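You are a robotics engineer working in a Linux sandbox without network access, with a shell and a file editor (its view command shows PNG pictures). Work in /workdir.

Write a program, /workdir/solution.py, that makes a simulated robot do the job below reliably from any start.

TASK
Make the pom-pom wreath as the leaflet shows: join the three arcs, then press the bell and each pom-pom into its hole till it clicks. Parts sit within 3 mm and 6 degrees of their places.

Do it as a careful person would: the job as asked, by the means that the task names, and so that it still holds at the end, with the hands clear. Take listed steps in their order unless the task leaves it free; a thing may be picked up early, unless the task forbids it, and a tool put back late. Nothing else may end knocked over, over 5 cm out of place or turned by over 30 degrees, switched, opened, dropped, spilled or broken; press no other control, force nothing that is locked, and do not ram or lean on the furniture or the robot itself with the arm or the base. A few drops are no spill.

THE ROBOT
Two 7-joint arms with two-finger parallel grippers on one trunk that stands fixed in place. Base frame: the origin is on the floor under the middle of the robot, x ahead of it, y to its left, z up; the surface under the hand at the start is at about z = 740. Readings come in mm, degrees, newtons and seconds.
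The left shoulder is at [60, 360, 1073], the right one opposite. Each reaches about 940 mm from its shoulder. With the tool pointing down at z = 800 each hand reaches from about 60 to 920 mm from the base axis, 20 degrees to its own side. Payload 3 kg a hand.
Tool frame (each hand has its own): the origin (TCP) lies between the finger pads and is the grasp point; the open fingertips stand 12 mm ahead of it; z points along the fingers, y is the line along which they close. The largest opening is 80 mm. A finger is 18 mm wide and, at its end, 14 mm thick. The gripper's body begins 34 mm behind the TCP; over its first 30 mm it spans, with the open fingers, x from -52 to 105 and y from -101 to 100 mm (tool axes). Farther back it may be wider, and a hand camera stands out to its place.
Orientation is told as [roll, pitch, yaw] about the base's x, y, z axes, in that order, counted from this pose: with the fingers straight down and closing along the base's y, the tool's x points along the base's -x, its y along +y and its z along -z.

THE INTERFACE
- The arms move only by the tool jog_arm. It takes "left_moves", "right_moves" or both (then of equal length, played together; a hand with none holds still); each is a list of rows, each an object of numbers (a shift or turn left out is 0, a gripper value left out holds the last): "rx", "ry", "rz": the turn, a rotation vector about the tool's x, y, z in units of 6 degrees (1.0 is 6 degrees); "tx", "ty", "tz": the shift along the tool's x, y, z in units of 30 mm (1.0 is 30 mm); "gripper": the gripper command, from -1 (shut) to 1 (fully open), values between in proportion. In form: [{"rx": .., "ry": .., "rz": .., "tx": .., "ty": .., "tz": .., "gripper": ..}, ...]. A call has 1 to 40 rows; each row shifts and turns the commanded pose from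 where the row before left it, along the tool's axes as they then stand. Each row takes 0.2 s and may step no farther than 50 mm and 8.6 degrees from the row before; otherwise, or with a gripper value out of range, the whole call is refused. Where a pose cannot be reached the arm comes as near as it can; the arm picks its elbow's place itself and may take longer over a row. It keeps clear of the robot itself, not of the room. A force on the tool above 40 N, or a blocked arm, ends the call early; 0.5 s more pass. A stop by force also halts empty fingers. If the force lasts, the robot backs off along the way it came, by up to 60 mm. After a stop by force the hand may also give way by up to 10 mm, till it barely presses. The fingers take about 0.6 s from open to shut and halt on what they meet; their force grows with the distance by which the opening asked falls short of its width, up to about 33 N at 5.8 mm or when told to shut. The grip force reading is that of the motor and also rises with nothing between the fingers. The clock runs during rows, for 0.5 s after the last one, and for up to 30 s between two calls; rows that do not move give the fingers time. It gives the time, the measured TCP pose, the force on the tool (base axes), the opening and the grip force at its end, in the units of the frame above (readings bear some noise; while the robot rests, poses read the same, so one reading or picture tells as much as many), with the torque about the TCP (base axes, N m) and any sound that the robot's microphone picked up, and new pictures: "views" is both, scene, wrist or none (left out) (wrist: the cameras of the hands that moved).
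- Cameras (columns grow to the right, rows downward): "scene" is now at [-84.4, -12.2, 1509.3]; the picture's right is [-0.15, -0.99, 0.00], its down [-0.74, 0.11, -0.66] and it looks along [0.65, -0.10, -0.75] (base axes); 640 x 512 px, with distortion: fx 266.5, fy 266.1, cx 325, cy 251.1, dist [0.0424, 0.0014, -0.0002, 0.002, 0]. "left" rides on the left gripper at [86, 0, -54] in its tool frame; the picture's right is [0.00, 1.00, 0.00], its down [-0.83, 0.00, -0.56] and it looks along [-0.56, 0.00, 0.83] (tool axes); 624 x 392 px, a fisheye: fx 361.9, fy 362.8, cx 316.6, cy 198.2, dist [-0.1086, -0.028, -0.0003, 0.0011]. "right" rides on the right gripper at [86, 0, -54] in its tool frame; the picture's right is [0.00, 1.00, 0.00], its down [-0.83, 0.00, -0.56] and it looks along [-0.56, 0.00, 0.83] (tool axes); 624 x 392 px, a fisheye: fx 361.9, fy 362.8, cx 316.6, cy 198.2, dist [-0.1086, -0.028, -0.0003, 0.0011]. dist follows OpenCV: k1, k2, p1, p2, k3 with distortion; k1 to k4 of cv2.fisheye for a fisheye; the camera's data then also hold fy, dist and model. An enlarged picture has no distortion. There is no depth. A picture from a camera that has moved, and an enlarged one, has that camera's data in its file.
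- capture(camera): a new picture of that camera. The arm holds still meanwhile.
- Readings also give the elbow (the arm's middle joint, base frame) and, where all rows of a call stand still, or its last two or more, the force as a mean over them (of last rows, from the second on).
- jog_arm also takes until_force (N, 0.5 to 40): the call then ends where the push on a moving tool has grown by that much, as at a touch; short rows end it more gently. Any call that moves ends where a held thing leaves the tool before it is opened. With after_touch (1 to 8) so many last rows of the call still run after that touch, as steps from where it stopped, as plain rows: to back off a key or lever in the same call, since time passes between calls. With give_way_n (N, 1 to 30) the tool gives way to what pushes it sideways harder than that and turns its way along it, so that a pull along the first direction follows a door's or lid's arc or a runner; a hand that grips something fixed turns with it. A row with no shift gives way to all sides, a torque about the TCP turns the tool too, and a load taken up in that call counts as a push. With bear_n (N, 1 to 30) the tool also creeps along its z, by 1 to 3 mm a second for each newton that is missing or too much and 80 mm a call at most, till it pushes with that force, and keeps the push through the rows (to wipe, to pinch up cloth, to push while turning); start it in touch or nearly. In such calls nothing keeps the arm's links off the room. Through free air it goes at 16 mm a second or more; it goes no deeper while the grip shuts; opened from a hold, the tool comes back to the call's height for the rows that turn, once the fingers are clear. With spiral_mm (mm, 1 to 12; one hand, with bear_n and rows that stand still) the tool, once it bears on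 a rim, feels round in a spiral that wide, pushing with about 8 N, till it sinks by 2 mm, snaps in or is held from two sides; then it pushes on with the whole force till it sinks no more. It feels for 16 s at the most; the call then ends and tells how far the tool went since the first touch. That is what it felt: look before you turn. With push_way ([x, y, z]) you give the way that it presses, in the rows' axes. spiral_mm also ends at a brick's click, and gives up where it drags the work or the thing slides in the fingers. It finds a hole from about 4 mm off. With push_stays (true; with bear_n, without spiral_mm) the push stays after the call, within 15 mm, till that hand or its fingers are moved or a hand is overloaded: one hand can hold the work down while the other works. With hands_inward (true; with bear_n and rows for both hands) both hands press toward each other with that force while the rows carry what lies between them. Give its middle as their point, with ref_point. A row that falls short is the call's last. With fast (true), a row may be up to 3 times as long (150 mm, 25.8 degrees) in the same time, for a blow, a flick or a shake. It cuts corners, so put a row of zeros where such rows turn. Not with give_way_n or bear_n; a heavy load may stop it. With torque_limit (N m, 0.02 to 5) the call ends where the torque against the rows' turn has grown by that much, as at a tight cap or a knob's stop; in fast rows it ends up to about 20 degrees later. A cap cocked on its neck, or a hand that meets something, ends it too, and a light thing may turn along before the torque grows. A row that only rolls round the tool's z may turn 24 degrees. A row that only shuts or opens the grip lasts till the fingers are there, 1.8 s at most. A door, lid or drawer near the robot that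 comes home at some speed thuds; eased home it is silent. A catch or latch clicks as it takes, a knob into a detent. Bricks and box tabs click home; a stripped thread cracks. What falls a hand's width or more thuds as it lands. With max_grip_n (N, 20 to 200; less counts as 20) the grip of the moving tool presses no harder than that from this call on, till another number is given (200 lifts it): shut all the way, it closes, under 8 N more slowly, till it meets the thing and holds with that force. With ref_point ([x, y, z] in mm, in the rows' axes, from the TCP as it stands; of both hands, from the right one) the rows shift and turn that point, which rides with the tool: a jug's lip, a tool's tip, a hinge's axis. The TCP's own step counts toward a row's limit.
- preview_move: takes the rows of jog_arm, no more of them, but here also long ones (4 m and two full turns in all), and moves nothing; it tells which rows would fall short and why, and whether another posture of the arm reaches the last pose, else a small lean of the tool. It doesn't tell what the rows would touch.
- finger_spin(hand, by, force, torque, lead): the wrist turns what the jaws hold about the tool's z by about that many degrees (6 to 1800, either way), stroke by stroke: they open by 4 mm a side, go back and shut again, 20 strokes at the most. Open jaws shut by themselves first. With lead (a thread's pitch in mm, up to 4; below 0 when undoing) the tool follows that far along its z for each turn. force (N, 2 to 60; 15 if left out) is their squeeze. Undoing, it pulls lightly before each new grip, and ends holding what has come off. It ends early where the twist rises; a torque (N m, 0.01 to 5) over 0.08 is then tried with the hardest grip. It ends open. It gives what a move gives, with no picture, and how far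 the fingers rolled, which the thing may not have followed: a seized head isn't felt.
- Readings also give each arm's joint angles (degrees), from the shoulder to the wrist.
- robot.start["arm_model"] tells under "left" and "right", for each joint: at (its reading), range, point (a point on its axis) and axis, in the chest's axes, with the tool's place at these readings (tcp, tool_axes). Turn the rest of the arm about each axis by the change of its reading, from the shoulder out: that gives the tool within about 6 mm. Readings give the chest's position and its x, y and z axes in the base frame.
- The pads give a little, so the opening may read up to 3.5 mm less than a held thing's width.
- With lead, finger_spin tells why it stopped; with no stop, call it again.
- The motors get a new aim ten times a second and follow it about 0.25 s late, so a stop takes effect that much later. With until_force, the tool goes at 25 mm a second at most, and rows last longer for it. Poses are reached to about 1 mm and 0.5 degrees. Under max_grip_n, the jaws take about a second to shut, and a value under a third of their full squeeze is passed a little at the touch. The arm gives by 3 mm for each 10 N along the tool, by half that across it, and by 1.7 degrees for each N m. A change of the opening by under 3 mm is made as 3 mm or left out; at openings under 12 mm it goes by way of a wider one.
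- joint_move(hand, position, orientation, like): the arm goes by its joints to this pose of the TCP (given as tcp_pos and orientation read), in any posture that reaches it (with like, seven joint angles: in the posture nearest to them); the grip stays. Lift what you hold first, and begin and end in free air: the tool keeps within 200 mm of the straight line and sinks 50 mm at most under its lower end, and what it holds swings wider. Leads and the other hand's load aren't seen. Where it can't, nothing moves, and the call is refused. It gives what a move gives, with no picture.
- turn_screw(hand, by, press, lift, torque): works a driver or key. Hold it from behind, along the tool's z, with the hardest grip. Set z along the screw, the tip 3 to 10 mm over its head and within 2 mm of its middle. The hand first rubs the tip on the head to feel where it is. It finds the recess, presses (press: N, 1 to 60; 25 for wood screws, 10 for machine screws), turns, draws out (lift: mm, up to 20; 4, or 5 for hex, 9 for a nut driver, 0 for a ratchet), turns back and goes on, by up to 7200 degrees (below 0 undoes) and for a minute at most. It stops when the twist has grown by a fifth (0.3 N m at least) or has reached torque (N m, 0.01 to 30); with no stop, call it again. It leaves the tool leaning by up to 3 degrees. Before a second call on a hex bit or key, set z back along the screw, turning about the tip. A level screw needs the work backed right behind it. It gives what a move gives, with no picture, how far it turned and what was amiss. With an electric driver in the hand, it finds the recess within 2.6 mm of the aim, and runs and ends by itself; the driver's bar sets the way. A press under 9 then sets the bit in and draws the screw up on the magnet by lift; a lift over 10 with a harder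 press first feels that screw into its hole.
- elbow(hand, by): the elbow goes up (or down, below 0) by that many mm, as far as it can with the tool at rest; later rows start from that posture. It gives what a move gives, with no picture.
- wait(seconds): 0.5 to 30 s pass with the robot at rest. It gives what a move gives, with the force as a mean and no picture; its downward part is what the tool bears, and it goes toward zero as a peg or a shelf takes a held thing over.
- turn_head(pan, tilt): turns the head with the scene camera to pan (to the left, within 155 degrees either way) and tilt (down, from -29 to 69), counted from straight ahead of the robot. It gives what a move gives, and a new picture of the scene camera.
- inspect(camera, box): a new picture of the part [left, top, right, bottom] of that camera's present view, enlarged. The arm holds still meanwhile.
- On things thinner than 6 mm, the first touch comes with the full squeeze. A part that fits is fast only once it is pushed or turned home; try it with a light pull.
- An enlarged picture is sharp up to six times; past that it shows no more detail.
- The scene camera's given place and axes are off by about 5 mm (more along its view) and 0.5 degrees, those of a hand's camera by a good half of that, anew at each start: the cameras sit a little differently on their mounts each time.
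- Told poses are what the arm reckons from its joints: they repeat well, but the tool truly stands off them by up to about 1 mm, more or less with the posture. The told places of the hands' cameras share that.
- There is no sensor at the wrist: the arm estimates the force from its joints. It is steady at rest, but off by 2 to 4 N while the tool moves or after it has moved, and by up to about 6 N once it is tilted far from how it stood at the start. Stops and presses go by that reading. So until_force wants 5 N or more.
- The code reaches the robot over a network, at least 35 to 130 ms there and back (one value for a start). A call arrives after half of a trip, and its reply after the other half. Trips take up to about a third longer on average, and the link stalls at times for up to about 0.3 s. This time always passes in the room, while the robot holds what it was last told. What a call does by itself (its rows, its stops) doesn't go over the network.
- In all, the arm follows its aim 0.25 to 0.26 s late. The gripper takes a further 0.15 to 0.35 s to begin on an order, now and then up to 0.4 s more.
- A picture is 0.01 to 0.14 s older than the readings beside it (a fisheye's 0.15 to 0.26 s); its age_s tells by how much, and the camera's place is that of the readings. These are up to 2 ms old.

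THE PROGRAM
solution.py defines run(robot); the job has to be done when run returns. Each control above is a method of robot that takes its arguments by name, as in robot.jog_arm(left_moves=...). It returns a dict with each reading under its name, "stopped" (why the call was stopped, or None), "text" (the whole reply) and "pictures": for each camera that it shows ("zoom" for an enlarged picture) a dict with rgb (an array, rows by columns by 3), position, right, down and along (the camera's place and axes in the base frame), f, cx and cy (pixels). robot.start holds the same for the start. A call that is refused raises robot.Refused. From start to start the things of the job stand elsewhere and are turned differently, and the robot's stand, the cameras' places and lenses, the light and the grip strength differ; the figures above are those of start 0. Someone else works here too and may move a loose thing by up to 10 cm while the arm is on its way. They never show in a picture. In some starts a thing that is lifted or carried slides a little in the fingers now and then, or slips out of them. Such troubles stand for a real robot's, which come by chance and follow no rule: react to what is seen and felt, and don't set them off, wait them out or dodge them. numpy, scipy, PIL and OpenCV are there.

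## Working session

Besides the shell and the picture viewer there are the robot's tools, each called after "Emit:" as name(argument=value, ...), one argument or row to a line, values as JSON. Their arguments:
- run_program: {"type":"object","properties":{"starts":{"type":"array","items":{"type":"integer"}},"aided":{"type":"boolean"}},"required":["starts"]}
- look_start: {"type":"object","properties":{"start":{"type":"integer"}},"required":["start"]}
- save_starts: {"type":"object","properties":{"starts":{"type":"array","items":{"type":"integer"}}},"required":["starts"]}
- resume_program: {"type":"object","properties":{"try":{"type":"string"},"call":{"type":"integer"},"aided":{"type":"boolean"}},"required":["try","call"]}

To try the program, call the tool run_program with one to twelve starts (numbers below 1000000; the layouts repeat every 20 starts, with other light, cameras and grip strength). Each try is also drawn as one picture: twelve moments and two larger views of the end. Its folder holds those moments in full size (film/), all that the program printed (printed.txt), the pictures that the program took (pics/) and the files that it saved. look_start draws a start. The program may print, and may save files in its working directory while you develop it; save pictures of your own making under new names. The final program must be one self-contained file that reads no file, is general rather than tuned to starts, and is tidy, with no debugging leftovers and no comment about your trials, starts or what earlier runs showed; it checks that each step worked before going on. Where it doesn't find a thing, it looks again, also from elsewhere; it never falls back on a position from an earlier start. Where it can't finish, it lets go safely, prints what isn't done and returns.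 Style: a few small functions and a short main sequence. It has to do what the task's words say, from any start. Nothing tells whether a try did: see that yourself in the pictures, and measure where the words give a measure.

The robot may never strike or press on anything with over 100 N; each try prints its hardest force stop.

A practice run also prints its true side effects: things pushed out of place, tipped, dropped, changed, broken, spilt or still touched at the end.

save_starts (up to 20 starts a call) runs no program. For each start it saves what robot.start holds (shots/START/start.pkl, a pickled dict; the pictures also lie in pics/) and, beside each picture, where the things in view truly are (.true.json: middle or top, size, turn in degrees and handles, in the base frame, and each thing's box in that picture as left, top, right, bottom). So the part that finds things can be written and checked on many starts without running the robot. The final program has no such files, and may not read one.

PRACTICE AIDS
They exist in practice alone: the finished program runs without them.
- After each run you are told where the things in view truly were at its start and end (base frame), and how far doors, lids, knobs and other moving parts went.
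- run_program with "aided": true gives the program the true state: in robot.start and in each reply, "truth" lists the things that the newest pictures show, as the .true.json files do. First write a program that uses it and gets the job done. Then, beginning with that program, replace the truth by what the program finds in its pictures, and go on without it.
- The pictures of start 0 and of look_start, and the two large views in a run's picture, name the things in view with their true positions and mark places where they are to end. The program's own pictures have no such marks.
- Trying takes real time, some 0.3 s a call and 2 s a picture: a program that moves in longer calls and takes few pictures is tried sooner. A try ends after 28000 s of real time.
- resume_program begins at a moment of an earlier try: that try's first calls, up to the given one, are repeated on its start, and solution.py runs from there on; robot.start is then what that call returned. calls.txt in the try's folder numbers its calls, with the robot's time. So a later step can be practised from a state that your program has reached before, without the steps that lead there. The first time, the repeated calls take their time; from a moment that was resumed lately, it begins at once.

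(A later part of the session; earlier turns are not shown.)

```bash
cd /workdir && cat s1_base.py s2_survey.py | head -420
```

```text
"""Make the pom-pom wreath: join the three arcs, then press in the bell and the pom-poms.

The hand cameras survey the table and are calibrated on the drilled holes. A bell or pom-pom
lies on its side, so one hand pinches its peg and the other takes the ball along the peg's
axis and presses it home. Lengths are in mm and angles in degrees, in the base frame.
"""
from contextlib import suppress
from dataclasses import dataclass, field, replace
from functools import cache, partial
from itertools import islice, product

import cv2
import numpy as np
from scipy import ndimage
from scipy.cluster.hierarchy import fclusterdata
from scipy.optimize import least_squares
from scipy.spatial.transform import Rotation

# The kit. An arc's own frame has its origin in the ring's middle and its x axis through the
# arc's middle; the tab is at +60 degrees and the socket at -60.
TABLE, ARC_TOP, BLOCK_TOP = 740.0, 752.0, 762.0
INNER, HOLE_CIRCLE, OUTER = 66.0, 88.0, 110.0
ARC_HOLES = (45, 15, -15, -45)
LOOP_ANGLE, LOOP_AT, LOOP_RADIUS = -15, 119.0, 11.0
BLOCK_SIZE = (185.0, 120.0)
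RADIUS = {"bell": 17.5, "red": 20.0, "green": 20.0, "white": 20.0}
FLUFF = 1.4  # a pom-pom looks that much bigger than it is to the fingers
NAME = {"bell": "bell", "red": "red pom-pom", "green": "green pom-pom", "white": "white pom-pom"}
COLLAR, PEG = 3.0, 12.0  # how far their ends stand out from the ball
PEG_WIDTH, SEAT_DEPTH = 5.5, PEG - COLLAR
BLUNT = 0.7  # a peg looks that much shorter than it is
# The leaflet's steps 4 to 7; the holes are counted round the ring from the one at the loop.
LEAFLET = (("bell", (0,)), ("red", (4, 8)), ("green", (2, 6, 10)), ("white", (1, 3, 5, 7, 9, 11)))

HANDS = ("left", "right")
SIDE = {"left": 1, "right": -1}
OTHER = {"left": "right", "right": "left"}
X, Y, UP = np.eye(3)


class Setback(Exception):
    """A step did not work; it may be tried again."""


# ---------------------------------------------------------------- geometry

def unit(vector):
    return vector / np.linalg.norm(vector, axis=-1, keepdims=True)


def heading(angle):
    """The level unit vector(s) at that angle from the x axis."""
    angle = np.radians(angle)
    return np.stack([np.cos(angle), np.sin(angle), np.zeros_like(angle)], -1)


def bearing(vector):
    return np.degrees(np.arctan2(vector[..., 1], vector[..., 0]))


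def wrapped(angle):
    return (angle + 180) % 360 - 180


def level_distance(a, b):
    return np.linalg.norm((a - b)[..., :2], axis=-1)


def at_height(point, z):
    return np.array([point[0], point[1], z], float)


def turn(vector):
    """The rotation matrix of a rotation vector in degrees."""
    return Rotation.from_rotvec(vector, degrees=True).as_matrix()


def tool_axes(yaw, pitch=0.0, roll=0.0):
    """Axes (columns) of a tool that points down; a positive pitch raises its camera."""
    return turn(UP * yaw) @ np.diag([-1.0, 1.0, -1.0]) @ turn(Y * pitch) @ turn(X * roll)


@dataclass
class Pose:
    at: np.ndarray
    axes: np.ndarray

    def shifted(self, shift):
        return Pose(self.at + shift, self.axes)

    def backed(self, distance):
        return self.shifted(-distance * self.axes[:, 2])

    def angle_to(self, other):
        return np.degrees(Rotation.from_matrix(self.axes.T @ other.axes).magnitude())

    def to_base(self, points):
        return self.at + points @ self.axes.T

    def to_tool(self, points):
        return (points - self.at) @ self.axes

    def inverse(self):
        return Pose(self.to_tool(np.zeros(3)), self.axes.T)

    def __matmul__(self, other):
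        return Pose(self.to_base(other.at), self.axes @ other.axes)


@dataclass(eq=False)
class Ball:
    """The bell or a pom-pom; peg is the way its peg points, once that has been seen."""
    kind: str
    at: np.ndarray
    peg: np.ndarray = field(default_factory=lambda: np.zeros(3))
    peg_is_sure: bool = False
    evidence: np.ndarray = 0.0
    sightings: list = field(default_factory=list)

    @property
    def radius(self):
        return RADIUS[self.kind]

    @property
    def tip(self):
        return self.at + self.peg * (self.radius + PEG)

    def moved_by(self, pose):
        return Ball(self.kind, pose.to_base(self.at), pose.axes @ self.peg, self.peg_is_sure)

    def outline(self, margin=0):
        return self.at + (self.radius + margin) * heading(np.arange(0, 360, 20))

    def spheres(self):
        """Middles and radii of spheres that cover the ball and its peg."""
        return [(self.at, self.radius)] + [(self.at + self.peg * (self.radius + out), 5.0) for out in (2, 8)]


@dataclass(eq=False)
class Arc:
    """One arc, or several that are joined on at the first one's tab."""
    centre: np.ndarray
    angle: float
    count: int = 1
    has_loop: bool = False

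    @property
    def frame(self):
        return Pose(self.centre, turn(UP * self.angle))

    def set_frame(self, frame):
        self.centre, self.angle = at_height(frame.at, ARC_TOP), float(bearing(frame.axes[:, 0]))

    def next_arc(self):
        return Arc(self.centre, self.angle + 120 * self.count)

    def point(self, angle, radius=HOLE_CIRCLE):
        return self.centre + np.asarray(radius)[..., None] * heading(self.angle + np.asarray(angle))

    def holes(self):
        return self.point([a + 120 * i for i in range(self.count) for a in ARC_HOLES])

    def hole(self, k):
        return self.point(LOOP_ANGLE + 30 * k)

    def outline(self):
        end = 120 * self.count - 60
        sweep = np.linspace(-60, end, 24 * self.count)
        parts = [self.point(sweep, OUTER), self.point(sweep[::-1], INNER)]
        if self.count < 3:
            parts.insert(1, self.point([end, end + 7, end + 8, end], [95, 99, 79, 81]))
            parts.append(self.point([-60, -52, -53, -60], [81, 79, 99, 95]))
        return np.vstack(parts)

    def loop(self, radius=LOOP_RADIUS):
        return self.point(LOOP_ANGLE, LOOP_AT) + radius * heading(np.arange(0, 360, 30))


# ---------------------------------------------------------------- pictures

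@dataclass
class Camera:
    """What is learnt of a hand camera: how it sits off its told place, and the table's colour."""
    shift: np.ndarray = field(default_factory=lambda: np.zeros(3))
    twist: np.ndarray = field(default_factory=lambda: np.zeros(3))
    grey: np.ndarray = field(default_factory=lambda: np.ones(3))


def unclipped(rgb):
    """Brightly lit wood overexposes the red; its green and blue tell what it would have been."""
    red, green, blue = np.moveaxis(rgb + np.float32(3), -1, 0)
    return np.dstack([np.where(red > 245, np.maximum(red, green * (green / blue) ** 0.6), red), green, blue])


class View:
    """A hand camera's picture, with the fingers that stand in it masked out."""

    def __init__(self, picture, camera, fingers=()):
        self.picture, self.camera = picture, camera
        self.told_axes = unit(np.array([picture[k] for k in ("right", "down", "along")], float))
        self.rgb = unclipped(picture["rgb"])
        self.clear = np.ones(self.rgb.shape[:2], np.uint8)
        for corners in fingers:
            cv2.fillConvexPoly(self.clear, cv2.convexHull(self.project(corners).astype(np.int32)), 0)

    @property
    def at(self):
        return self.picture["position"] + self.camera.shift @ self.told_axes

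    @property
    def axes(self):
        return turn(self.camera.twist).T @ self.told_axes

    def project(self, points):
        p = self.picture
        x, y, z = np.moveaxis((points - self.at) @ self.axes.T, -1, 0)
        off = np.hypot(x, y) + 1e-9
        angle = np.minimum(np.arctan2(off, z), 1.3)
        if p.get("model") == "fisheye":
            scale = angle * np.polyval([*p["dist"][::-1], 1], angle ** 2) / off
        else:
            scale = np.tan(angle) / off
        return np.stack([p["f"] * x * scale + p["cx"], p.get("fy", p["f"]) * y * scale + p["cy"]], -1)

    def sample(self, points):
        """The white-balanced colours at a grid of points, and which of the points are in view."""
        pixels = self.project(points).astype(np.float32)
        rgb = cv2.remap(self.rgb, pixels, None, cv2.INTER_LINEAR, borderMode=cv2.BORDER_REPLICATE)
        seen = cv2.remap(self.clear, pixels, None, cv2.INTER_NEAREST) > 0
        seen &= unit(points - self.at) @ self.axes[2] > np.cos(np.radians(58))
        return rgb / self.camera.grey.astype(np.float32), seen


def grid(middle, half, step, across=X, along=Y):
    ticks = np.arange(-half, half + step / 2, step)
    return middle + ticks[:, None, None] * across + ticks[None, :, None] * along


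def disc(radius):
    ticks = np.arange(-int(radius), int(radius) + 1)
    return (np.hypot(ticks[:, None], ticks) <= radius).astype(np.uint8)


def ramp(values, low, high):
    return np.clip((values - low) / (high - low), 0, 1)


def tints(rgb):
    """How much redder than blue, and than green, each colour is."""
    logs = np.log(rgb)
    return logs[..., 0] - logs[..., 2], logs[..., 0] - logs[..., 1]


def appearance(rgb, seen):
    """Four layers: the two tints, the log brightness, and fine texture (a lone edge has little)."""
    logs = np.log(rgb.mean(-1) + 10)
    fine = cv2.GaussianBlur(logs, (0, 0), 0.8) - cv2.GaussianBlur(logs, (0, 0), 2)
    spread = np.clip(cv2.GaussianBlur(abs(fine), (0, 0), 1.5) * 4000, 0, 255).astype(np.uint8)
    smooth = cv2.GaussianBlur(rgb, (0, 0), 0.8)
    bright = np.log(smooth[..., 1] / np.median(rgb[seen, 1]))
    return np.array([*tints(smooth), bright, cv2.medianBlur(spread, 7) / 4000], np.float32)


def is_wood(warm, red):
    return (warm > 0.27) & (red > 0.1 * warm) & (red < 0.75 * warm)


def ball_masks(layers, step):
    """Where the appearance layers look like each kind of ball."""
    warm, red, bright, rough = layers
    levels = np.clip(128 + 100 * bright, 0, 255).astype(np.uint8)
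    glare = levels > cv2.medianBlur(levels, 2 * int(50 / step) + 1) + 18.0
    pale = (warm < 0.27) & (abs(red) < 0.12) & (bright > np.where(rough > 0.025, -0.7, -0.2))
    return {"bell": (warm > 0.85) & (red < 0.7) & (bright > -0.9),
            "red": (red > 1.0) & (rough > 0.008),
            "green": (red < -0.5) & (rough > 0.008),
            "white": pale & ((warm > 0.03) | glare)}


def dark_spots(rgb, seen, step):
    """Grid places (fractional indices) of the drilled holes in a picture of the wood's plane."""
    bright = cv2.GaussianBlur(rgb[..., 0], (0, 0), 0.3 / step)
    dark = 1 - bright / cv2.morphologyEx(bright, cv2.MORPH_CLOSE, disc(5.5 / step))
    wood = is_wood(*tints(rgb)) & seen
    _, _, stats, middles = cv2.connectedComponentsWithStats(((dark > 0.25) & seen).astype(np.uint8))
    rim = heading(np.arange(0, 360, 20))[:, :2] * 5.5 / step
    reach = int(5 / step)
    ticks = np.arange(-reach, reach + 1)
    spots = []
    for (_, _, *sides, area), middle in zip(stats, middles[:, ::-1]):
        if not (14 <= area * step ** 2 <= 55 and 4 <= min(sides) * step and max(sides) * step <= 9.5):
            continue
        if ndimage.map_coordinates(wood, (middle + rim).T, order=0).mean() < 0.9:
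            continue
        i, j = np.rint(middle).astype(int)
        weight = ramp(dark[i - reach:i + reach + 1, j - reach:j + reach + 1], 0.15, 0.35)
        if weight.shape == (len(ticks), len(ticks)):
            weight = weight * disc(reach)
            spots.append([i + weight.sum(1) @ ticks / weight.sum(), j + weight.sum(0) @ ticks / weight.sum()])
    return np.reshape(spots, (-1, 2))


def find_holes(view, plane):
    """The holes that a view shows, as points of a plane grid."""
    across, along = plane[1, 0] - plane[0, 0], plane[0, 1] - plane[0, 0]
    spots = dark_spots(*view.sample(plane), np.linalg.norm(across))
    return plane[0, 0] + spots @ np.array([across, along])


# ---------------------------------------------------------------- the survey of the table

MAP_CORNER, MAP_SHAPE, CELL = np.array([160.0, -780.0, 0.0]), (450, 780), 2.0


def table_plane(z, step=CELL):
    rows, columns = (np.arange(n * CELL / step) * step for n in MAP_SHAPE)
    return MAP_CORNER + UP * z + rows[:, None, None] * X + columns[None, :, None] * Y


def to_cells(points):
    return (points - MAP_CORNER)[..., :2] / CELL


def paint(canvas, outline, value=1):
    corners = np.rint(to_cells(outline)[:, ::-1] * 16).astype(np.int32)
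    return cv2.fillPoly(canvas, [corners], value, shift=4)


def learn_greys(views):
    """The table fills most of the survey: its colour is each camera's white balance."""
    plane = table_plane(TABLE, 8.0)
    for camera in {id(view.camera): view.camera for view in views}.values():
        samples = [view.sample(plane) for view in views if view.camera is camera]
        colours = np.vstack([rgb[seen] for rgb, seen in samples])
        grey = np.exp(np.median(np.log(colours / colours[:, 1:2]), axis=0))
        camera.grey = camera.grey * grey


def calibrate(views):
    """Find how the hand cameras sit on their mounts, from holes that show in several views."""
    cameras = list({id(view.camera): view.camera for view in views}.values())
    found = [find_holes(view, table_plane((ARC_TOP + BLOCK_TOP) / 2, 1.0)) for view in views]
    points = np.vstack(found)
    if len(points) < 30:
        raise Setback("too few holes show to calibrate the cameras")
    in_view = np.repeat(np.arange(len(views)), [len(holes) for holes in found])
    groups = fclusterdata(points[:, :2], 14, "distance")
    shared = np.bincount(groups)[groups] > 1
    points, in_view = points[shared], in_view[shared]
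    hole = np.unique(groups[shared], return_inverse=True)[1]
    of_camera = np.array([view.camera is cameras[1] for view in views], int)[in_view]
    told_axes = np.array([view.told_axes for view in views])[in_view]
    told_at = np.array([view.picture["position"] for view in views])[in_view]
    rays = np.array([views[v].axes @ (p - views[v].at) for v, p in zip(in_view, points)])

    def misfit(values, height_slack):
        shifts, twists, sways, holes = np.split(values.reshape(-1, 3), [2, 4, 4 + len(views)])
        ways = Rotation.from_rotvec(twists[of_camera], degrees=True).apply(rays)
        ways = np.einsum("nji,nj->ni", told_axes, ways)
        gaps = holes[hole] - told_at - sways[in_view] - np.einsum("nji,nj->ni", told_axes, shifts[of_camera])
        misses = gaps[:, :2] - ways[:, :2] * gaps[:, 2:] / ways[:, 2:]
        heights = np.minimum(abs(holes[:, 2] - ARC_TOP), abs(holes[:, 2] - BLOCK_TOP))
        return np.concatenate([misses.ravel() / 0.2, shifts.ravel() / 4, twists.ravel() / 0.3,
                               sways.ravel() / 0.5, heights / height_slack])

    means = [points[hole == i].mean(0) for i in range(hole.max() + 1)]
    values = np.concatenate([np.zeros(3 * (4 + len(views))), np.ravel(means)])
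    for height_slack in (30, 0.5):
        values = least_squares(misfit, values, loss="soft_l1", args=(height_slack,), max_nfev=40).x
    for i, camera in enumerate(cameras):
        camera.shift, camera.twist = values.reshape(-1, 3)[[i, 2 + i]]


def fuse(views, z, tint_limit):
    """The views' mean appearance on a level plane, against the table's; and where it was seen."""
    plane = table_plane(z, CELL / 2)
    total, weights = np.zeros((4,) + MAP_SHAPE), np.zeros(MAP_SHAPE)
    for view in views:
        rgb, seen = view.sample(plane)
        layers = appearance(rgb, seen)[:, ::2, ::2]
        layers[:2] = np.clip(layers[:2], -tint_limit, tint_limit)
        nearness = (view.at[2] - z) / np.linalg.norm(plane[::2, ::2] - view.at, axis=-1)
        weight = cv2.erode(seen[::2, ::2].astype(np.uint8), disc(4)) * nearness ** 4
        total += weight * layers
        weights += weight
    mean = total / (weights + 1e-9)
    mean[:3] -= np.median(mean[:3, (weights > 0.3) & (mean[3] < 0.006)], axis=1)[:, None, None]
    return mean, weights > 0.01


def match(mask, kernel):
    return cv2.filter2D(mask.astype(np.float32), -1, kernel.astype(np.float32), borderType=cv2.BORDER_CONSTANT)


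def spot_balls(layers):
    """The round patches of each kind, each with a score of up to 1."""
    for kind, mask in ball_masks(layers, CELL).items():
        core = disc((RADIUS[kind] - 4) / CELL)
        rim = disc(33 / CELL) - np.pad(disc(27 / CELL), 3)
        score = cv2.GaussianBlur(match(mask, core / core.sum()) - match(mask, rim / rim.sum()), (0, 0), 1.5)
        for cell in np.argwhere((score > 0.55) & (score == cv2.dilate(score, disc(28 / CELL)))):
            yield score[tuple(cell)], Ball(kind, at_height(MAP_CORNER[:2] + CELL * cell, 760))


def opened(mask, radius):
    return cv2.morphologyEx(mask.astype(np.uint8), cv2.MORPH_OPEN, disc(radius / CELL)) > 0


def closed(mask, radius):
    return cv2.morphologyEx(mask.astype(np.uint8), cv2.MORPH_CLOSE, disc(radius / CELL)) > 0


def depth_in(mask):
    return CELL * cv2.distanceTransform(mask.astype(np.uint8), cv2.DIST_L2, 5)


def grown(mask, margin):
    return cv2.dilate(mask.astype(np.uint8), disc(margin / CELL)) > 0
```

```bash
cd /workdir && cp solution.py final_038.py
```

```text
(no output)
```

Emit:
run_program(
  starts=[104,105,106,107,108,109,110,111,112,113,114,115],
  aided=false,
)

```text
start 104: the program ran to its end; ended at 902 s after 474 calls; force stops 0; side effects: none; picture: runs/038_start104/film.png
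truly, at the start (base frame, mm): hanger arc middle [656.0, -89.0, 746.0], turned -55.0 degrees; wreath arc middle [510.0, -7.0, 746.0], turned 22.0 degrees; wreath arc middle [669.0, -281.0, 746.0], turned 176.0 degrees; big white pom-pom middle [450.0, -35.0, 772.0], turned 115.0 degrees; wreath bell middle [594.0, -314.0, 758.0], turned -40.0 degrees; big white pom-pom middle [538.0, -44.0, 760.0], turned 17.0 degrees; big green pom-pom middle [489.0, -533.0, 760.0], turned 153.0 degrees; big white pom-pom middle [724.0, -508.0, 760.0], turned 77.0 degrees; big red pom-pom middle [573.0, 289.0, 757.0], turned 74.0 degrees; big white pom-pom middle [588.0, 24.0, 772.0], turned -79.0 degrees; big green pom-pom middle [599.0, 316.0, 760.0], turned 69.0 degrees; big white pom-pom middle [655.0, -531.0, 760.0], turned 8.0 degrees; big red pom-pom middle [766.0, -411.0, 760.0], turned -96.0 degrees; big white pom-pom middle [463.0, -396.0, 760.0], turned 179.0 degrees; big green pom-pom middle [673.0, -160.0, 772.0], turned -149.0 degrees; pom-pom block middle [573.0, 186.0, 751.0], turned -106.0 degrees
truly, at the end (base frame, mm): hanger arc middle [345.0, -2.0, 746.0], turned 60.0 degrees; wreath arc middle [413.0, -111.0, 746.0], turned 180.0 degrees; wreath arc middle [474.0, -7.0, 746.0], turned -60.0 degrees; big white pom-pom middle [329.0, -18.0, 768.0], turned -89.0 degrees; wreath bell middle [351.0, 21.0, 766.0], turned -142.0 degrees; big white pom-pom middle [435.0, -127.0, 769.0], turned -150.0 degrees; big green pom-pom middle [475.0, -104.0, 768.0], turned -135.0 degrees; big white pom-pom middle [476.0, 21.0, 768.0], turned -45.0 degrees; big red pom-pom middle [390.0, -126.0, 768.0], turned -163.0 degrees; big white pom-pom middle [498.0, -64.0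, 768.0], turned 82.0 degrees; big green pom-pom middle [328.0, -64.0, 768.0], turned 85.0 degrees; big white pom-pom middle [390.0, 43.0, 768.0], turned -155.0 degrees; big red pom-pom middle [498.0, -19.0, 768.0], turned -79.0 degrees; big white pom-pom middle [351.0, -104.0, 768.0], turned -46.0 degrees; big green pom-pom middle [436.0, 44.0, 768.0], turned -16.0 degrees; tall fir tree middle [490.0, 520.0, 798.0], turned -90.0 degrees
The wreath is made.

start 105: the program ran to its end; ended at 1017 s after 534 calls; force stops 0; side effects: none; picture: runs/038_start105/film.png
truly, at the start (base frame, mm): hanger arc middle [666.0, -111.0, 746.0], turned -74.0 degrees; wreath arc middle [553.0, 12.0, 746.0], turned 3.0 degrees; wreath arc middle [571.0, -285.0, 746.0], turned -173.0 degrees; big white pom-pom middle [761.0, 78.0, 757.0], turned 123.0 degrees; wreath bell middle [703.0, -426.0, 760.0], turned -22.0 degrees; big white pom-pom middle [551.0, -76.0, 757.0], turned 44.0 degrees; big green pom-pom middle [740.0, -480.0, 760.0], turned -11.0 degrees; big white pom-pom middle [446.0, -365.0, 760.0], turned -142.0 degrees; big red pom-pom middle [541.0, 261.0, 760.0], turned 157.0 degrees; big white pom-pom middle [666.0, 257.0, 760.0], turned 28.0 degrees; big green pom-pom middle [469.0, 66.0, 760.0], turned -168.0 degrees; big white pom-pom middle [632.0, -569.0, 757.0], turned 37.0 degrees; big red pom-pom middle [544.0, -551.0, 760.0], turned -144.0 degrees; big white pom-pom middle [744.0, -323.0, 760.0], turned -42.0 degrees; big green pom-pom middle [750.0, 31.0, 760.0], turned -141.0 degrees; pom-pom block middle [579.0, 156.0, 751.0], turned -89.0 degrees
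truly, at the end (base frame, mm): hanger arc middle [348.0, -61.0, 746.0], turned 60.0 degrees; wreath arc middle [476.0, -66.0, 746.0], turned -60.0 degrees; wreath arc middle [415.0, -170.0, 746.0], turned 179.0 degrees; big white pom-pom middle [394.0, -15.0, 768.0], turned 179.0 degrees; wreath bell middle [354.0, -38.0, 766.0], turned -151.0 degrees; big white pom-pom middle [479.0, -38.0, 768.0], turned 37.0 degrees; big green pom-pom middle [477.0, -164.0, 768.0], turned -135.0 degrees; big white pom-pom middle [331.0, -77.0, 768.0], turned -106.0 degrees; big red pom-pom middle [392.0, -186.0, 768.0], turned 165.0 degrees; big white pom-pom middle [353.0, -163.0, 768.0], turned 134.0 degrees; big green pom-pom middle [331.0, -123.0, 768.0], turned -77.0 degrees; big white pom-pom middle [501.0, -124.0, 768.0], turned 58.0 degrees; big red pom-pom middle [501.0, -78.0, 768.0], turned -30.0 degrees; big white pom-pom middle [438.0, -186.0, 768.0], turned -172.0 degrees; big green pom-pom middle [440.0, -16.0, 768.0], turned -150.0 degrees; tall fir tree middle [490.0, 520.0, 798.0], turned -90.0 degrees
The wreath is made.

start 106: the program ran to its end; ended at 891 s after 470 calls; force stops 0; side effects: none; picture: runs/038_start106/film.png
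truly, at the start (base frame, mm): hanger arc middle [637.0, -77.0, 746.0], turned -164.0 degrees; wreath arc middle [622.0, 76.0, 746.0], turned 0.0 degrees; wreath arc middle [584.0, -226.0, 746.0], turned -178.0 degrees; big white pom-pom middle [442.0, 277.0, 760.0], turned 136.0 degrees; wreath bell middle [663.0, -292.0, 754.0], turned 44.0 degrees; big white pom-pom middle [746.0, 115.0, 760.0], turned -77.0 degrees; big green pom-pom middle [460.0, -241.0, 760.0], turned -134.0 degrees; big white pom-pom middle [467.0, -361.0, 760.0], turned 176.0 degrees; big red pom-pom middle [523.0, 318.0, 760.0], turned -171.0 degrees; big white pom-pom middle [759.0, 240.0, 760.0], turned 144.0 degrees; big green pom-pom middle [680.0, 53.0, 772.0], turned 109.0 degrees; big white pom-pom middle [657.0, -484.0, 760.0], turned -173.0 degrees; big red pom-pom middle [738.0, -271.0, 760.0], turned 107.0 degrees; big white pom-pom middle [734.0, -459.0, 760.0], turned 156.0 degrees; big green pom-pom middle [469.0, -101.0, 760.0], turned 27.0 degrees; pom-pom block middle [595.0, -370.0, 751.0], turned -90.0 degrees
truly, at the end (base frame, mm): hanger arc middle [482.0, -3.0, 746.0], turned -61.0 degrees; wreath arc middle [354.0, -4.0, 746.0], turned 58.0 degrees; wreath arc middle [411.0, -110.0, 746.0], turned 178.0 degrees; big white pom-pom middle [477.0, 20.0, 768.0], turned 126.0 degrees; wreath bell middle [498.0, -20.0, 766.0], turned -3.0 degrees; big white pom-pom middle [498.0, -65.0, 768.0], turned 79.0 degrees; big green pom-pom middle [438.0, 44.0, 768.0], turned -17.0 degrees; big white pom-pom middle [393.0, 45.0, 769.0], turned -167.0 degrees; big red pom-pom middle [353.0, 24.0, 768.0], turned 44.0 degrees; big white pom-pom middle [349.0, -101.0, 768.0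], turned 134.0 degrees; big green pom-pom middle [327.0, -60.0, 768.0], turned 118.0 degrees; big white pom-pom middle [432.0, -126.0, 768.0], turned 179.0 degrees; big red pom-pom middle [388.0, -125.0, 768.0], turned -4.0 degrees; big white pom-pom middle [328.0, -15.0, 768.0], turned -119.0 degrees; big green pom-pom middle [474.0, -104.0, 768.0], turned -122.0 degrees; tall fir tree middle [490.0, 570.0, 798.0], turned -90.0 degrees
Setback: the arm was stopped: stopped in row 8 (left hand): the force on the tool changed by as much as was asked; the commanded pose now lies on the row's line, as far along as the tool got.
The wreath is made.

start 107: the program ran to its end; ended at 928 s after 489 calls; force stops 0; side effects: none; picture: runs/038_start107/film.png
truly, at the start (base frame, mm): hanger arc middle [692.0, 148.0, 746.0], turned -74.0 degrees; wreath arc middle [511.0, 142.0, 746.0], turned 74.0 degrees; wreath arc middle [583.0, -27.0, 746.0], turned -179.0 degrees; big white pom-pom middle [645.0, 337.0, 760.0], turned 44.0 degrees; wreath bell middle [741.0, -239.0, 758.0], turned 141.0 degrees; big white pom-pom middle [739.0, 173.0, 757.0], turned 29.0 degrees; big green pom-pom middle [566.0, -278.0, 760.0], turned 61.0 degrees; big white pom-pom middle [605.0, -78.0, 764.0], turned -88.0 degrees; big red pom-pom middle [590.0, 507.0, 760.0], turned -30.0 degrees; big white pom-pom middle [694.0, 258.0, 760.0], turned 154.0 degrees; big green pom-pom middle [619.0, 193.0, 763.0], turned -23.0 degrees; big white pom-pom middle [444.0, -196.0, 760.0], turned -4.0 degrees; big red pom-pom middle [485.0, -283.0, 760.0], turned 161.0 degrees; big white pom-pom middle [744.0, -81.0, 760.0], turned 94.0 degrees; big green pom-pom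 middle [457.0, 467.0, 760.0], turned -6.0 degrees; pom-pom block middle [609.0, 421.0, 751.0], turned -78.0 degrees
truly, at the end (base frame, mm): hanger arc middle [345.0, 56.0, 746.0], turned 61.0 degrees; wreath arc middle [473.0, 53.0, 746.0], turned -59.0 degrees; wreath arc middle [414.0, -52.0, 746.0], turned -180.0 degrees; big white pom-pom middle [390.0, 102.0, 768.0], turned 31.0 degrees; wreath bell middle [351.0, 79.0, 766.0], turned -135.0 degrees; big white pom-pom middle [499.0, -5.0, 768.0], turned -5.0 degrees; big green pom-pom middle [435.0, 102.0, 768.0], turned 0.0 degrees; big white pom-pom middle [352.0, -46.0, 768.0], turned -23.0 degrees; big red pom-pom middle [498.0, 41.0, 768.0], turned 119.0 degrees; big white pom-pom middle [437.0, -68.0, 768.0], turned 16.0 degrees; big green pom-pom middle [329.0, -6.0, 768.0], turned -28.0 degrees; big white pom-pom middle [329.0, 39.0, 768.0], turned -107.0 degrees; big red pom-pom middle [392.0, -68.0, 768.0], turned -16.0 degrees; big white pom-pom middle [475.0, 80.0, 768.0], turned -47.0 degrees; big green pom-pom middle [476.0, -44.0, 769.0], turned 45.0 degrees; turned post middle [583.0, -377.0, 825.0], turned -90.0 degrees
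The wreath is made.

start 108: the program ran to its end; ended at 942 s after 506 calls; force stops 0; side effects: none; picture: runs/038_start108/film.png
truly, at the start (base frame, mm): hanger arc middle [677.0, 132.0, 746.0], turned -74.0 degrees; wreath arc middle [404.0, 168.0, 746.0], turned -145.0 degrees; wreath arc middle [574.0, -37.0, 746.0], turned 5.0 degrees; big white pom-pom middle [613.0, 277.0, 760.0], turned -179.0 degrees; wreath bell middle [473.0, -255.0, 758.0], turned -162.0 degrees; big white pom-pom middle [464.0, 406.0, 760.0], turned -126.0 degrees; big green pom-pom middle [658.0, -265.0, 760.0], turned 165.0 degrees; big white pom-pom middle [458.0, -38.0, 760.0], turned 179.0 degrees; big red pom-pom middle [756.0, 443.0, 760.0], turned -94.0 degrees; big white pom-pom middle [526.0, 210.0, 763.0], turned -26.0 degrees; big green pom-pom middle [711.0, 80.0, 772.0], turned -123.0 degrees; big white pom-pom middle [725.0, -271.0, 760.0], turned 34.0 degrees; big red pom-pom middle [612.0, -76.0, 757.0], turned 124.0 degrees; big white pom-pom middle [539.0, -34.0, 772.0], turned 83.0 degrees; big green pom-pom middle [534.0, 514.0, 760.0], turned 139.0 degrees; turned post middle [583.0, -377.0, 825.0], turned -90.0 degrees
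truly, at the end (base frame, mm): hanger arc middle [413.0, 5.0, 746.0], turned 178.0 degrees; wreath arc middle [476.0, 116.0, 746.0], turned -62.0 degrees; wreath arc middle [356.0, 120.0, 746.0], turned 58.0 degrees; big white pom-pom middle [395.0, 169.0, 768.0], turned 10.0 degrees; wreath bell middle [390.0, -1.0, 765.0], turned -91.0 degrees; big white pom-pom middle [499.0, 58.0, 769.0], turned 70.0 degrees; big green pom-pom middle [330.0, 63.0, 768.0], turned -91.0 degrees; big white pom-pom middle [436.0, -2.0, 768.0], turned 27.0 degrees; big red pom-pom middle [355.0, 148.0, 768.0], turned 41.0 degrees; big white pom-pom middle [479.0, 144.0, 768.0], turned 147.0 degrees; big green pom-pom middle [476.0, 20.0, 768.0], turned 30.0 degrees; big white pom-pom middle [331.0, 109.0, 768.0], turned -114.0 degrees; big red pom-pom middle [500.0, 104.0, 768.0], turned 152.0 degrees; big white pom-pom middle [351.0, 23.0, 768.0], turned 119.0 degrees; big green pom-pom middle [440.0, 167.0, 769.0], turned 163.0 degrees; turned post middle [583.0, -377.0, 825.0], turned -90.0 degrees
Setback: it is not clear which arc has the loop.
The wreath is made.

start 109: the program ran to its end; ended at 941 s after 508 calls; force stops 0; side effects: none; picture: runs/038_start109/film.png
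truly, at the start (base frame, mm): hanger arc middle [631.0, -33.0, 746.0], turned -2.0 degrees; wreath arc middle [490.0, 115.0, 746.0], turned 7.0 degrees; wreath arc middle [548.0, -180.0, 746.0], turned -176.0 degrees; big white pom-pom middle [488.0, 171.0, 759.0], turned -152.0 degrees; wreath bell middle [653.0, -224.0, 754.0], turned -64.0 degrees; big white pom-pom middle [421.0, 159.0, 760.0], turned 176.0 degrees; big green pom-pom middle [550.0, -237.0, 757.0], turned 111.0 degrees; big white pom-pom middle [480.0, -432.0, 760.0], turned 21.0 degrees; big red pom-pom middle [579.0, -61.0, 772.0], turned 54.0 degrees; big white pom-pom middle [614.0, 166.0, 762.0], turned -75.0 degrees; big green pom-pom middle [697.0, 76.0, 758.0], turned 19.0 degrees; big white pom-pom middle [596.0, -451.0, 760.0], turned -93.0 degrees; big red pom-pom middle [439.0, -353.0, 760.0], turned 42.0 degrees; big white pom-pom middle [727.0, -313.0, 760.0], turned 99.0 degrees; big green pom-pom middle [688.0, 108.0, 760.0], turned -37.0 degrees; pom-pom block middle [563.0, -323.0, 751.0], turned -88.0 degrees
truly, at the end (base frame, mm): hanger arc middle [479.0, -65.0, 746.0], turned -120.0 degrees; wreath arc middle [412.0, 45.0, 746.0], turned 0.0 degrees; wreath arc middle [351.0, -59.0, 746.0], turned 119.0 degrees; big white pom-pom middle [348.0, -87.0, 768.0], turned 119.0 degrees; wreath bell middle [473.0, -88.0, 766.0], turned 59.0 degrees; big white pom-pom middle [496.0, -48.0, 768.0], turned 90.0 degrees; big green pom-pom middle [496.0, -3.0, 768.0], turned -53.0 degrees; big white pom-pom middle [474.0, 37.0, 768.0], turned -44.0 degrees; big red pom-pom middle [434.0, 60.0, 768.0], turned -1.0 degrees; big white pom-pom middle [390.0, 61.0, 768.0], turned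 -1.0 degrees; big green pom-pom middle [388.0, -110.0, 768.0], turned 17.0 degrees; big white pom-pom middle [433.0, -110.0, 768.0], turned -33.0 degrees; big red pom-pom middle [326.0, -47.0, 768.0], turned -61.0 degrees; big white pom-pom middle [327.0, -2.0, 768.0], turned -127.0 degrees; big green pom-pom middle [350.0, 38.0, 769.0], turned 63.0 degrees; turned post middle [583.0, -527.0, 825.0], turned -90.0 degrees
The wreath is made.

start 110: the program ran to its end; ended at 972 s after 512 calls; force stops 0; side effects: none; picture: runs/038_start110/film.png
truly, at the start (base frame, mm): hanger arc middle [786.0, -3.0, 746.0], turned -82.0 degrees; wreath arc middle [608.0, 87.0, 746.0], turned -7.0 degrees; wreath arc middle [684.0, -176.0, 746.0], turned -178.0 degrees; big white pom-pom middle [821.0, 51.0, 760.0], turned 160.0 degrees; wreath bell middle [649.0, -402.0, 758.0], turned -166.0 degrees; big white pom-pom middle [647.0, 355.0, 760.0], turned -152.0 degrees; big green pom-pom middle [848.0, -299.0, 760.0], turned 105.0 degrees; big white pom-pom middle [747.0, -405.0, 760.0], turned -177.0 degrees; big red pom-pom middle [853.0, 165.0, 760.0], turned 90.0 degrees; big white pom-pom middle [493.0, 165.0, 760.0], turned 42.0 degrees; big green pom-pom middle [632.0, 113.0, 772.0], turned 113.0 degrees; big white pom-pom middle [693.0, -208.0, 772.0], turned 156.0 degrees; big red pom-pom middle [824.0, -242.0, 760.0], turned -171.0 degrees; big white pom-pom middle [542.0, -235.0, 760.0], turned 95.0 degrees; big green pom-pom middle [683.0, -140.0, 757.0], turned 61.0 degrees; pom-pom block middle [695.0, 260.0, 751.0], turned -90.0 degrees
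truly, at the end (base frame, mm): hanger arc middle [405.0, 19.0, 746.0], turned 59.0 degrees; wreath arc middle [471.0, -91.0, 746.0], turned 179.0 degrees; wreath arc middle [533.0, 12.0, 746.0], turned -61.0 degrees; big white pom-pom middle [408.0, -82.0, 769.0], turned 132.0 degrees; wreath bell middle [411.0, 42.0, 765.0], turned -136.0 degrees; big white pom-pom middle [452.0, 65.0, 768.0], turned 14.0 degrees; big green pom-pom middle [496.0, 63.0, 768.0], turned -28.0 degrees; big white pom-pom middle [536.0, 38.0, 768.0], turned -45.0 degrees; big red pom-pom middle [557.0, -1.0, 768.0], turned 93.0 degrees; big white pom-pom middle [388.0, 3.0, 768.0], turned -119.0 degrees; big green pom-pom middle [387.0, -42.0, 768.0], turned 102.0 degrees; big white pom-pom middle [556.0, -46.0, 768.0], turned -95.0 degrees; big red pom-pom middle [447.0, -106.0, 768.0], turned -32.0 degrees; big white pom-pom middle [493.0, -107.0, 768.0], turned -167.0 degrees; big green pom-pom middle [533.0, -85.0, 768.0], turned -23.0 degrees; little fir figure middle [625.0, -527.0, 788.0], turned -90.0 degrees
Setback: the arm was stopped: stopped in row 8 (left hand): the force on the tool changed by as much as was asked; the commanded pose now lies on the row's line, as far along as the tool got.
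The wreath is made.

start 111: the program ran to its end; ended at 989 s after 538 calls; force stops 0; side effects: none; picture: runs/038_start111/film.png
truly, at the start (base frame, mm): hanger arc middle [681.0, -71.0, 746.0], turned 177.0 degrees; wreath arc middle [701.0, 71.0, 746.0], turned 2.0 degrees; wreath arc middle [691.0, -227.0, 746.0], turned 179.0 degrees; big white pom-pom middle [751.0, 342.0, 760.0], turned 87.0 degrees; wreath bell middle [818.0, -381.0, 758.0], turned -135.0 degrees; big white pom-pom middle [851.0, 215.0, 760.0], turned -9.0 degrees; big green pom-pom middle [816.0, -247.0, 765.0], turned -13.0 degrees; big white pom-pom middle [564.0, -382.0, 760.0], turned -17.0 degrees; big red pom-pom middle [765.0, 136.0, 760.0], turned 38.0 degrees; big white pom-pom middle [615.0, 101.0, 759.0], turned -102.0 degrees; big green pom-pom middle [563.0, 113.0, 757.0], turned -161.0 degrees; big white pom-pom middle [680.0, -471.0, 760.0], turned -121.0 degrees; big red pom-pom middle [604.0, -492.0, 760.0], turned -155.0 degrees; big white pom-pom middle [620.0, -284.0, 759.0], turned -135.0 degrees; big green pom-pom middle [722.0, 6.0, 757.0], turned -144.0 degrees; pom-pom block middle [729.0, 215.0, 751.0], turned -90.0 degrees
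truly, at the end (base frame, mm): hanger arc middle [540.0, 1.0, 746.0], turned -60.0 degrees; wreath arc middle [412.0, -3.0, 746.0], turned 60.0 degrees; wreath arc middle [471.0, -107.0, 746.0], turned 179.0 degrees; big white pom-pom middle [387.0, -15.0, 768.0], turned 51.0 degrees; wreath bell middle [557.0, -16.0, 766.0], turned -124.0 degrees; big white pom-pom middle [494.0, -123.0, 769.0], turned 3.0 degrees; big green pom-pom middle [533.0, -101.0, 768.0], turned 80.0 degrees; big white pom-pom middle [409.0, -99.0, 768.0], turned -51.0 degrees; big red pom-pom middle [448.0, -123.0, 768.0], turned 147.0 degrees; big white pom-pom middle [534.0, 24.0, 768.0], turned -90.0 degrees; big green pom-pom middle [495.0, 47.0, 768.0], turned -3.0 degrees; big white pom-pom middle [557.0, -62.0, 768.0], turned -119.0 degrees; big red pom-pom middle [410.0, 25.0, 768.0], turned -151.0 degrees; big white pom-pom middle [449.0, 47.0, 768.0], turned -90.0 degrees; big green pom-pom middle [386.0, -60.0, 768.0], turned -18.0 degrees; mitten arm middle [485.0, 570.0, 784.0], turned -90.0 degrees
The wreath is made.

start 112: the program ran to its end; ended at 1010 s after 533 calls; force stops 0; side effects: none; picture: runs/038_start112/film.png
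truly, at the start (base frame, mm): hanger arc middle [776.0, 40.0, 746.0], turned -75.0 degrees; wreath arc middle [604.0, 122.0, 746.0], turned -7.0 degrees; wreath arc middle [684.0, -126.0, 746.0], turned -178.0 degrees; big white pom-pom middle [669.0, 126.0, 772.0], turned -104.0 degrees; wreath bell middle [844.0, -241.0, 758.0], turned 78.0 degrees; big white pom-pom middle [586.0, 160.0, 772.0], turned 32.0 degrees; big green pom-pom middle [676.0, -386.0, 760.0], turned -56.0 degrees; big white pom-pom middle [785.0, -176.0, 760.0], turned 140.0 degrees; big red pom-pom middle [825.0, 291.0, 760.0], turned 53.0 degrees; big white pom-pom middle [678.0, 5.0, 760.0], turned 126.0 degrees; big green pom-pom middle [834.0, 396.0, 760.0], turned -74.0 degrees; big white pom-pom middle [830.0, -357.0, 760.0], turned -30.0 degrees; big red pom-pom middle [692.0, -191.0, 759.0], turned -88.0 degrees; big white pom-pom middle [542.0, -220.0, 760.0], turned -86.0 degrees; big green pom-pom middle [807.0, 178.0, 760.0], turned 75.0 degrees; pom-pom block middle [695.0, -270.0, 751.0], turned -90.0 degrees
truly, at the end (base frame, mm): hanger arc middle [542.0, 0.0, 746.0], turned -61.0 degrees; wreath arc middle [414.0, -3.0, 746.0], turned 59.0 degrees; wreath arc middle [473.0, -109.0, 746.0], turned 179.0 degrees; big white pom-pom middle [536.0, 23.0, 768.0], turned 118.0 degrees; wreath bell middle [559.0, -17.0, 766.0], turned 104.0 degrees; big white pom-pom middle [389.0, -15.0, 768.0], turned -128.0 degrees; big green pom-pom middle [498.0, 46.0, 768.0], turned -30.0 degrees; big white pom-pom middle [495.0, -125.0, 768.0], turned -166.0 degrees; big red pom-pom middle [449.0, -124.0, 768.0], turned 156.0 degrees; big white pom-pom middle [410.0, -100.0,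 768.0], turned 141.0 degrees; big green pom-pom middle [535.0, -102.0, 768.0], turned 60.0 degrees; big white pom-pom middle [559.0, -62.0, 768.0], turned 87.0 degrees; big red pom-pom middle [412.0, 24.0, 768.0], turned -91.0 degrees; big white pom-pom middle [450.0, 44.0, 768.0], turned -175.0 degrees; big green pom-pom middle [388.0, -60.0, 768.0], turned 131.0 degrees; little fir figure middle [625.0, -477.0, 788.0], turned -90.0 degrees
Setback: the arm was stopped: stopped in row 5 (right hand): the held thing left the tool; the commanded pose is now the measured one.
Setback: the white pom-pom is not where it was seen.
Not done: the white pom-pom in hole 3 did not click.

start 113: the program ran to its end; ended at 867 s after 480 calls; force stops 0; side effects: none; picture: runs/038_start113/film.png
truly, at the start (base frame, mm): hanger arc middle [783.0, -5.0, 746.0], turned 92.0 degrees; wreath arc middle [538.0, -1.0, 746.0], turned 101.0 degrees; wreath arc middle [664.0, -228.0, 746.0], turned -167.0 degrees; big white pom-pom middle [843.0, 296.0, 760.0], turned 51.0 degrees; wreath bell middle [731.0, -478.0, 758.0], turned 33.0 degrees; big white pom-pom middle [742.0, -104.0, 760.0], turned -161.0 degrees; big green pom-pom middle [654.0, -258.0, 772.0], turned 148.0 degrees; big white pom-pom middle [796.0, -263.0, 757.0], turned -102.0 degrees; big red pom-pom middle [575.0, 49.0, 763.0], turned -48.0 degrees; big white pom-pom middle [654.0, 327.0, 760.0], turned -161.0 degrees; big green pom-pom middle [688.0, 41.0, 760.0], turned 42.0 degrees; big white pom-pom middle [810.0, -400.0, 760.0], turned 37.0 degrees; big red pom-pom middle [817.0, -336.0, 760.0], turned 1.0 degrees; big white pom-pom middle [537.0, -435.0, 760.0], turned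 122.0 degrees; big green pom-pom middle [551.0, 118.0, 760.0], turned 90.0 degrees; pom-pom block middle [695.0, 210.0, 751.0], turned -90.0 degrees
truly, at the end (base frame, mm): hanger arc middle [405.0, -78.0, 746.0], turned 122.0 degrees; wreath arc middle [533.0, -69.0, 746.0], turned -118.0 degrees; wreath arc middle [469.0, 33.0, 746.0], turned 2.0 degrees; big white pom-pom middle [445.0, 48.0, 769.0], turned 6.0 degrees; wreath bell middle [388.0, -62.0, 766.0], turned 97.0 degrees; big white pom-pom middle [558.0, -56.0, 768.0], turned -104.0 degrees; big green pom-pom middle [407.0, 24.0, 768.0], turned -127.0 degrees; big white pom-pom middle [386.0, -16.0, 768.0], turned 124.0 degrees; big red pom-pom middle [536.0, -96.0, 768.0], turned -178.0 degrees; big white pom-pom middle [497.0, -120.0, 769.0], turned 10.0 degrees; big green pom-pom middle [556.0, -10.0, 768.0], turned 107.0 degrees; big white pom-pom middle [532.0, 28.0, 768.0], turned -57.0 degrees; big red pom-pom middle [492.0, 50.0, 768.0], turned -27.0 degrees; big white pom-pom middle [412.0, -100.0, 768.0], turned -44.0 degrees; big green pom-pom middle [452.0, -122.0, 768.0], turned -180.0 degrees; mitten arm middle [485.0, 570.0, 784.0], turned -90.0 degrees
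The wreath is made.

start 114: the program ran to its end; ended at 1071 s after 568 calls; force stops 0; side effects: none; picture: runs/038_start114/film.png
truly, at the start (base frame, mm): hanger arc middle [776.0, -10.0, 746.0], turned -75.0 degrees; wreath arc middle [674.0, 125.0, 746.0], turned 0.0 degrees; wreath arc middle [684.0, -176.0, 746.0], turned -178.0 degrees; big white pom-pom middle [672.0, 44.0, 757.0], turned 42.0 degrees; wreath bell middle [596.0, -228.0, 755.0], turned -159.0 degrees; big white pom-pom middle [639.0, -2.0, 760.0], turned -87.0 degrees; big green pom-pom middle [535.0, -193.0, 760.0], turned -104.0 degrees; big white pom-pom middle [595.0, -424.0, 760.0], turned -47.0 degrees; big red pom-pom middle [511.0, 325.0, 760.0], turned -141.0 degrees; big white pom-pom middle [621.0, 108.0, 772.0], turned -148.0 degrees; big green pom-pom middle [776.0, 369.0, 760.0], turned 69.0 degrees; big white pom-pom middle [835.0, -362.0, 760.0], turned -142.0 degrees; big red pom-pom middle [861.0, -252.0, 757.0], turned -74.0 degrees; big white pom-pom middle [685.0, -230.0, 762.0], turned -86.0 degrees; big green pom-pom middle [776.0, 24.0, 772.0], turned -39.0 degrees; pom-pom block middle [590.0, 253.0, 751.0], turned -86.0 degrees
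truly, at the end (base frame, mm): hanger arc middle [541.0, 17.0, 746.0], turned -61.0 degrees; wreath arc middle [412.0, 15.0, 746.0], turned 59.0 degrees; wreath arc middle [471.0, -90.0, 746.0], turned 179.0 degrees; big white pom-pom middle [493.0, -105.0, 768.0], turned 22.0 degrees; wreath bell middle [558.0, 0.0, 766.0], turned -107.0 degrees; big white pom-pom middle [451.0, 65.0, 768.0], turned -166.0 degrees; big green pom-pom middle [497.0, 64.0, 768.0], turned -16.0 degrees; big white pom-pom middle [557.0, -45.0, 768.0], turned -121.0 degrees; big red pom-pom middle [411.0, 43.0, 768.0], turned 52.0 degrees; big white pom-pom middle [408.0, -81.0, 768.0], turned 149.0 degrees; big green pom-pom middle [533.0, -84.0, 768.0], turned 42.0 degrees; big white pom-pom middle [387.0, 3.0, 768.0], turned -119.0 degrees; big red pom-pom middle [448.0, -105.0, 768.0], turned -157.0 degrees; big white pom-pom middle [536.0, 40.0, 768.0], turned -39.0 degrees; big green pom-pom middle [386.0, -42.0, 768.0], turned 100.0 degrees; little fir figure middle [625.0, -527.0, 788.0], turned -90.0 degrees
Setback: the arm was stopped: stopped in row 4 (right hand): the held thing left the tool; the commanded pose is now the measured one.
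Setback: the arm was stopped: stopped in row 5 (left hand): the held thing left the tool; the commanded pose is now the measured one.
The wreath is made.

start 115: the program ran to its end; ended at 981 s after 520 calls; force stops 0; side effects: none; picture: runs/038_start115/film.png
truly, at the start (base frame, mm): hanger arc middle [688.0, -100.0, 746.0], turned -78.0 degrees; wreath arc middle [514.0, 10.0, 746.0], turned 22.0 degrees; wreath arc middle [593.0, -289.0, 746.0], turned -173.0 degrees; big white pom-pom middle [558.0, 48.0, 772.0], turned 155.0 degrees; wreath bell middle [652.0, -545.0, 758.0], turned -149.0 degrees; big white pom-pom middle [437.0, -107.0, 760.0], turned 92.0 degrees; big green pom-pom middle [432.0, -310.0, 760.0], turned 115.0 degrees; big white pom-pom middle [714.0, -533.0, 760.0], turned -7.0 degrees; big red pom-pom middle [580.0, -27.0, 757.0], turned -166.0 degrees; big white pom-pom middle [347.0, -16.0, 757.0], turned -8.0 degrees; big green pom-pom middle [772.0, -34.0, 763.0], turned -57.0 degrees; big white pom-pom middle [736.0, -363.0, 760.0], turned -71.0 degrees; big red pom-pom middle [644.0, -311.0, 772.0], turned 171.0 degrees; big white pom-pom middle [456.0, -499.0, 760.0], turned 93.0 degrees; big green pom-pom middle [730.0, 22.0, 760.0], turned -133.0 degrees; pom-pom block middle [595.0, 160.0, 751.0], turned -90.0 degrees
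truly, at the end (base frame, mm): hanger arc middle [412.0, -163.0, 746.0], turned -180.0 degrees; wreath arc middle [472.0, -49.0, 746.0], turned -60.0 degrees; wreath arc middle [352.0, -49.0, 746.0], turned 60.0 degrees; big white pom-pom middle [497.0, -108.0, 768.0], turned 88.0 degrees; wreath bell middle [389.0, -169.0, 766.0], turned -23.0 degrees; big white pom-pom middle [434.0, -169.0, 768.0], turned -178.0 degrees; big green pom-pom middle [474.0, -146.0, 768.0], turned -157.0 degrees; big white pom-pom middle [349.0, -146.0, 768.0], turned -60.0 degrees; big red pom-pom middle [497.0, -61.0, 768.0], turned -113.0 degrees; big white pom-pom middle [475.0, -22.0, 768.0], turned -151.0 degrees; big green pom-pom middle [326.0, -106.0, 768.0], turned 142.0 degrees; big white pom-pom middle [327.0, -61.0, 768.0], turned -99.0 degrees; big red pom-pom middle [350.0, -22.0, 768.0], turned -151.0 degrees; big white pom-pom middle [389.0, 1.0, 768.0], turned -165.0 degrees; big green pom-pom middle [434.0, 1.0, 768.0], turned -15.0 degrees; tall fir tree middle [490.0, 520.0, 798.0], turned -90.0 degrees
The wreath is made.
```

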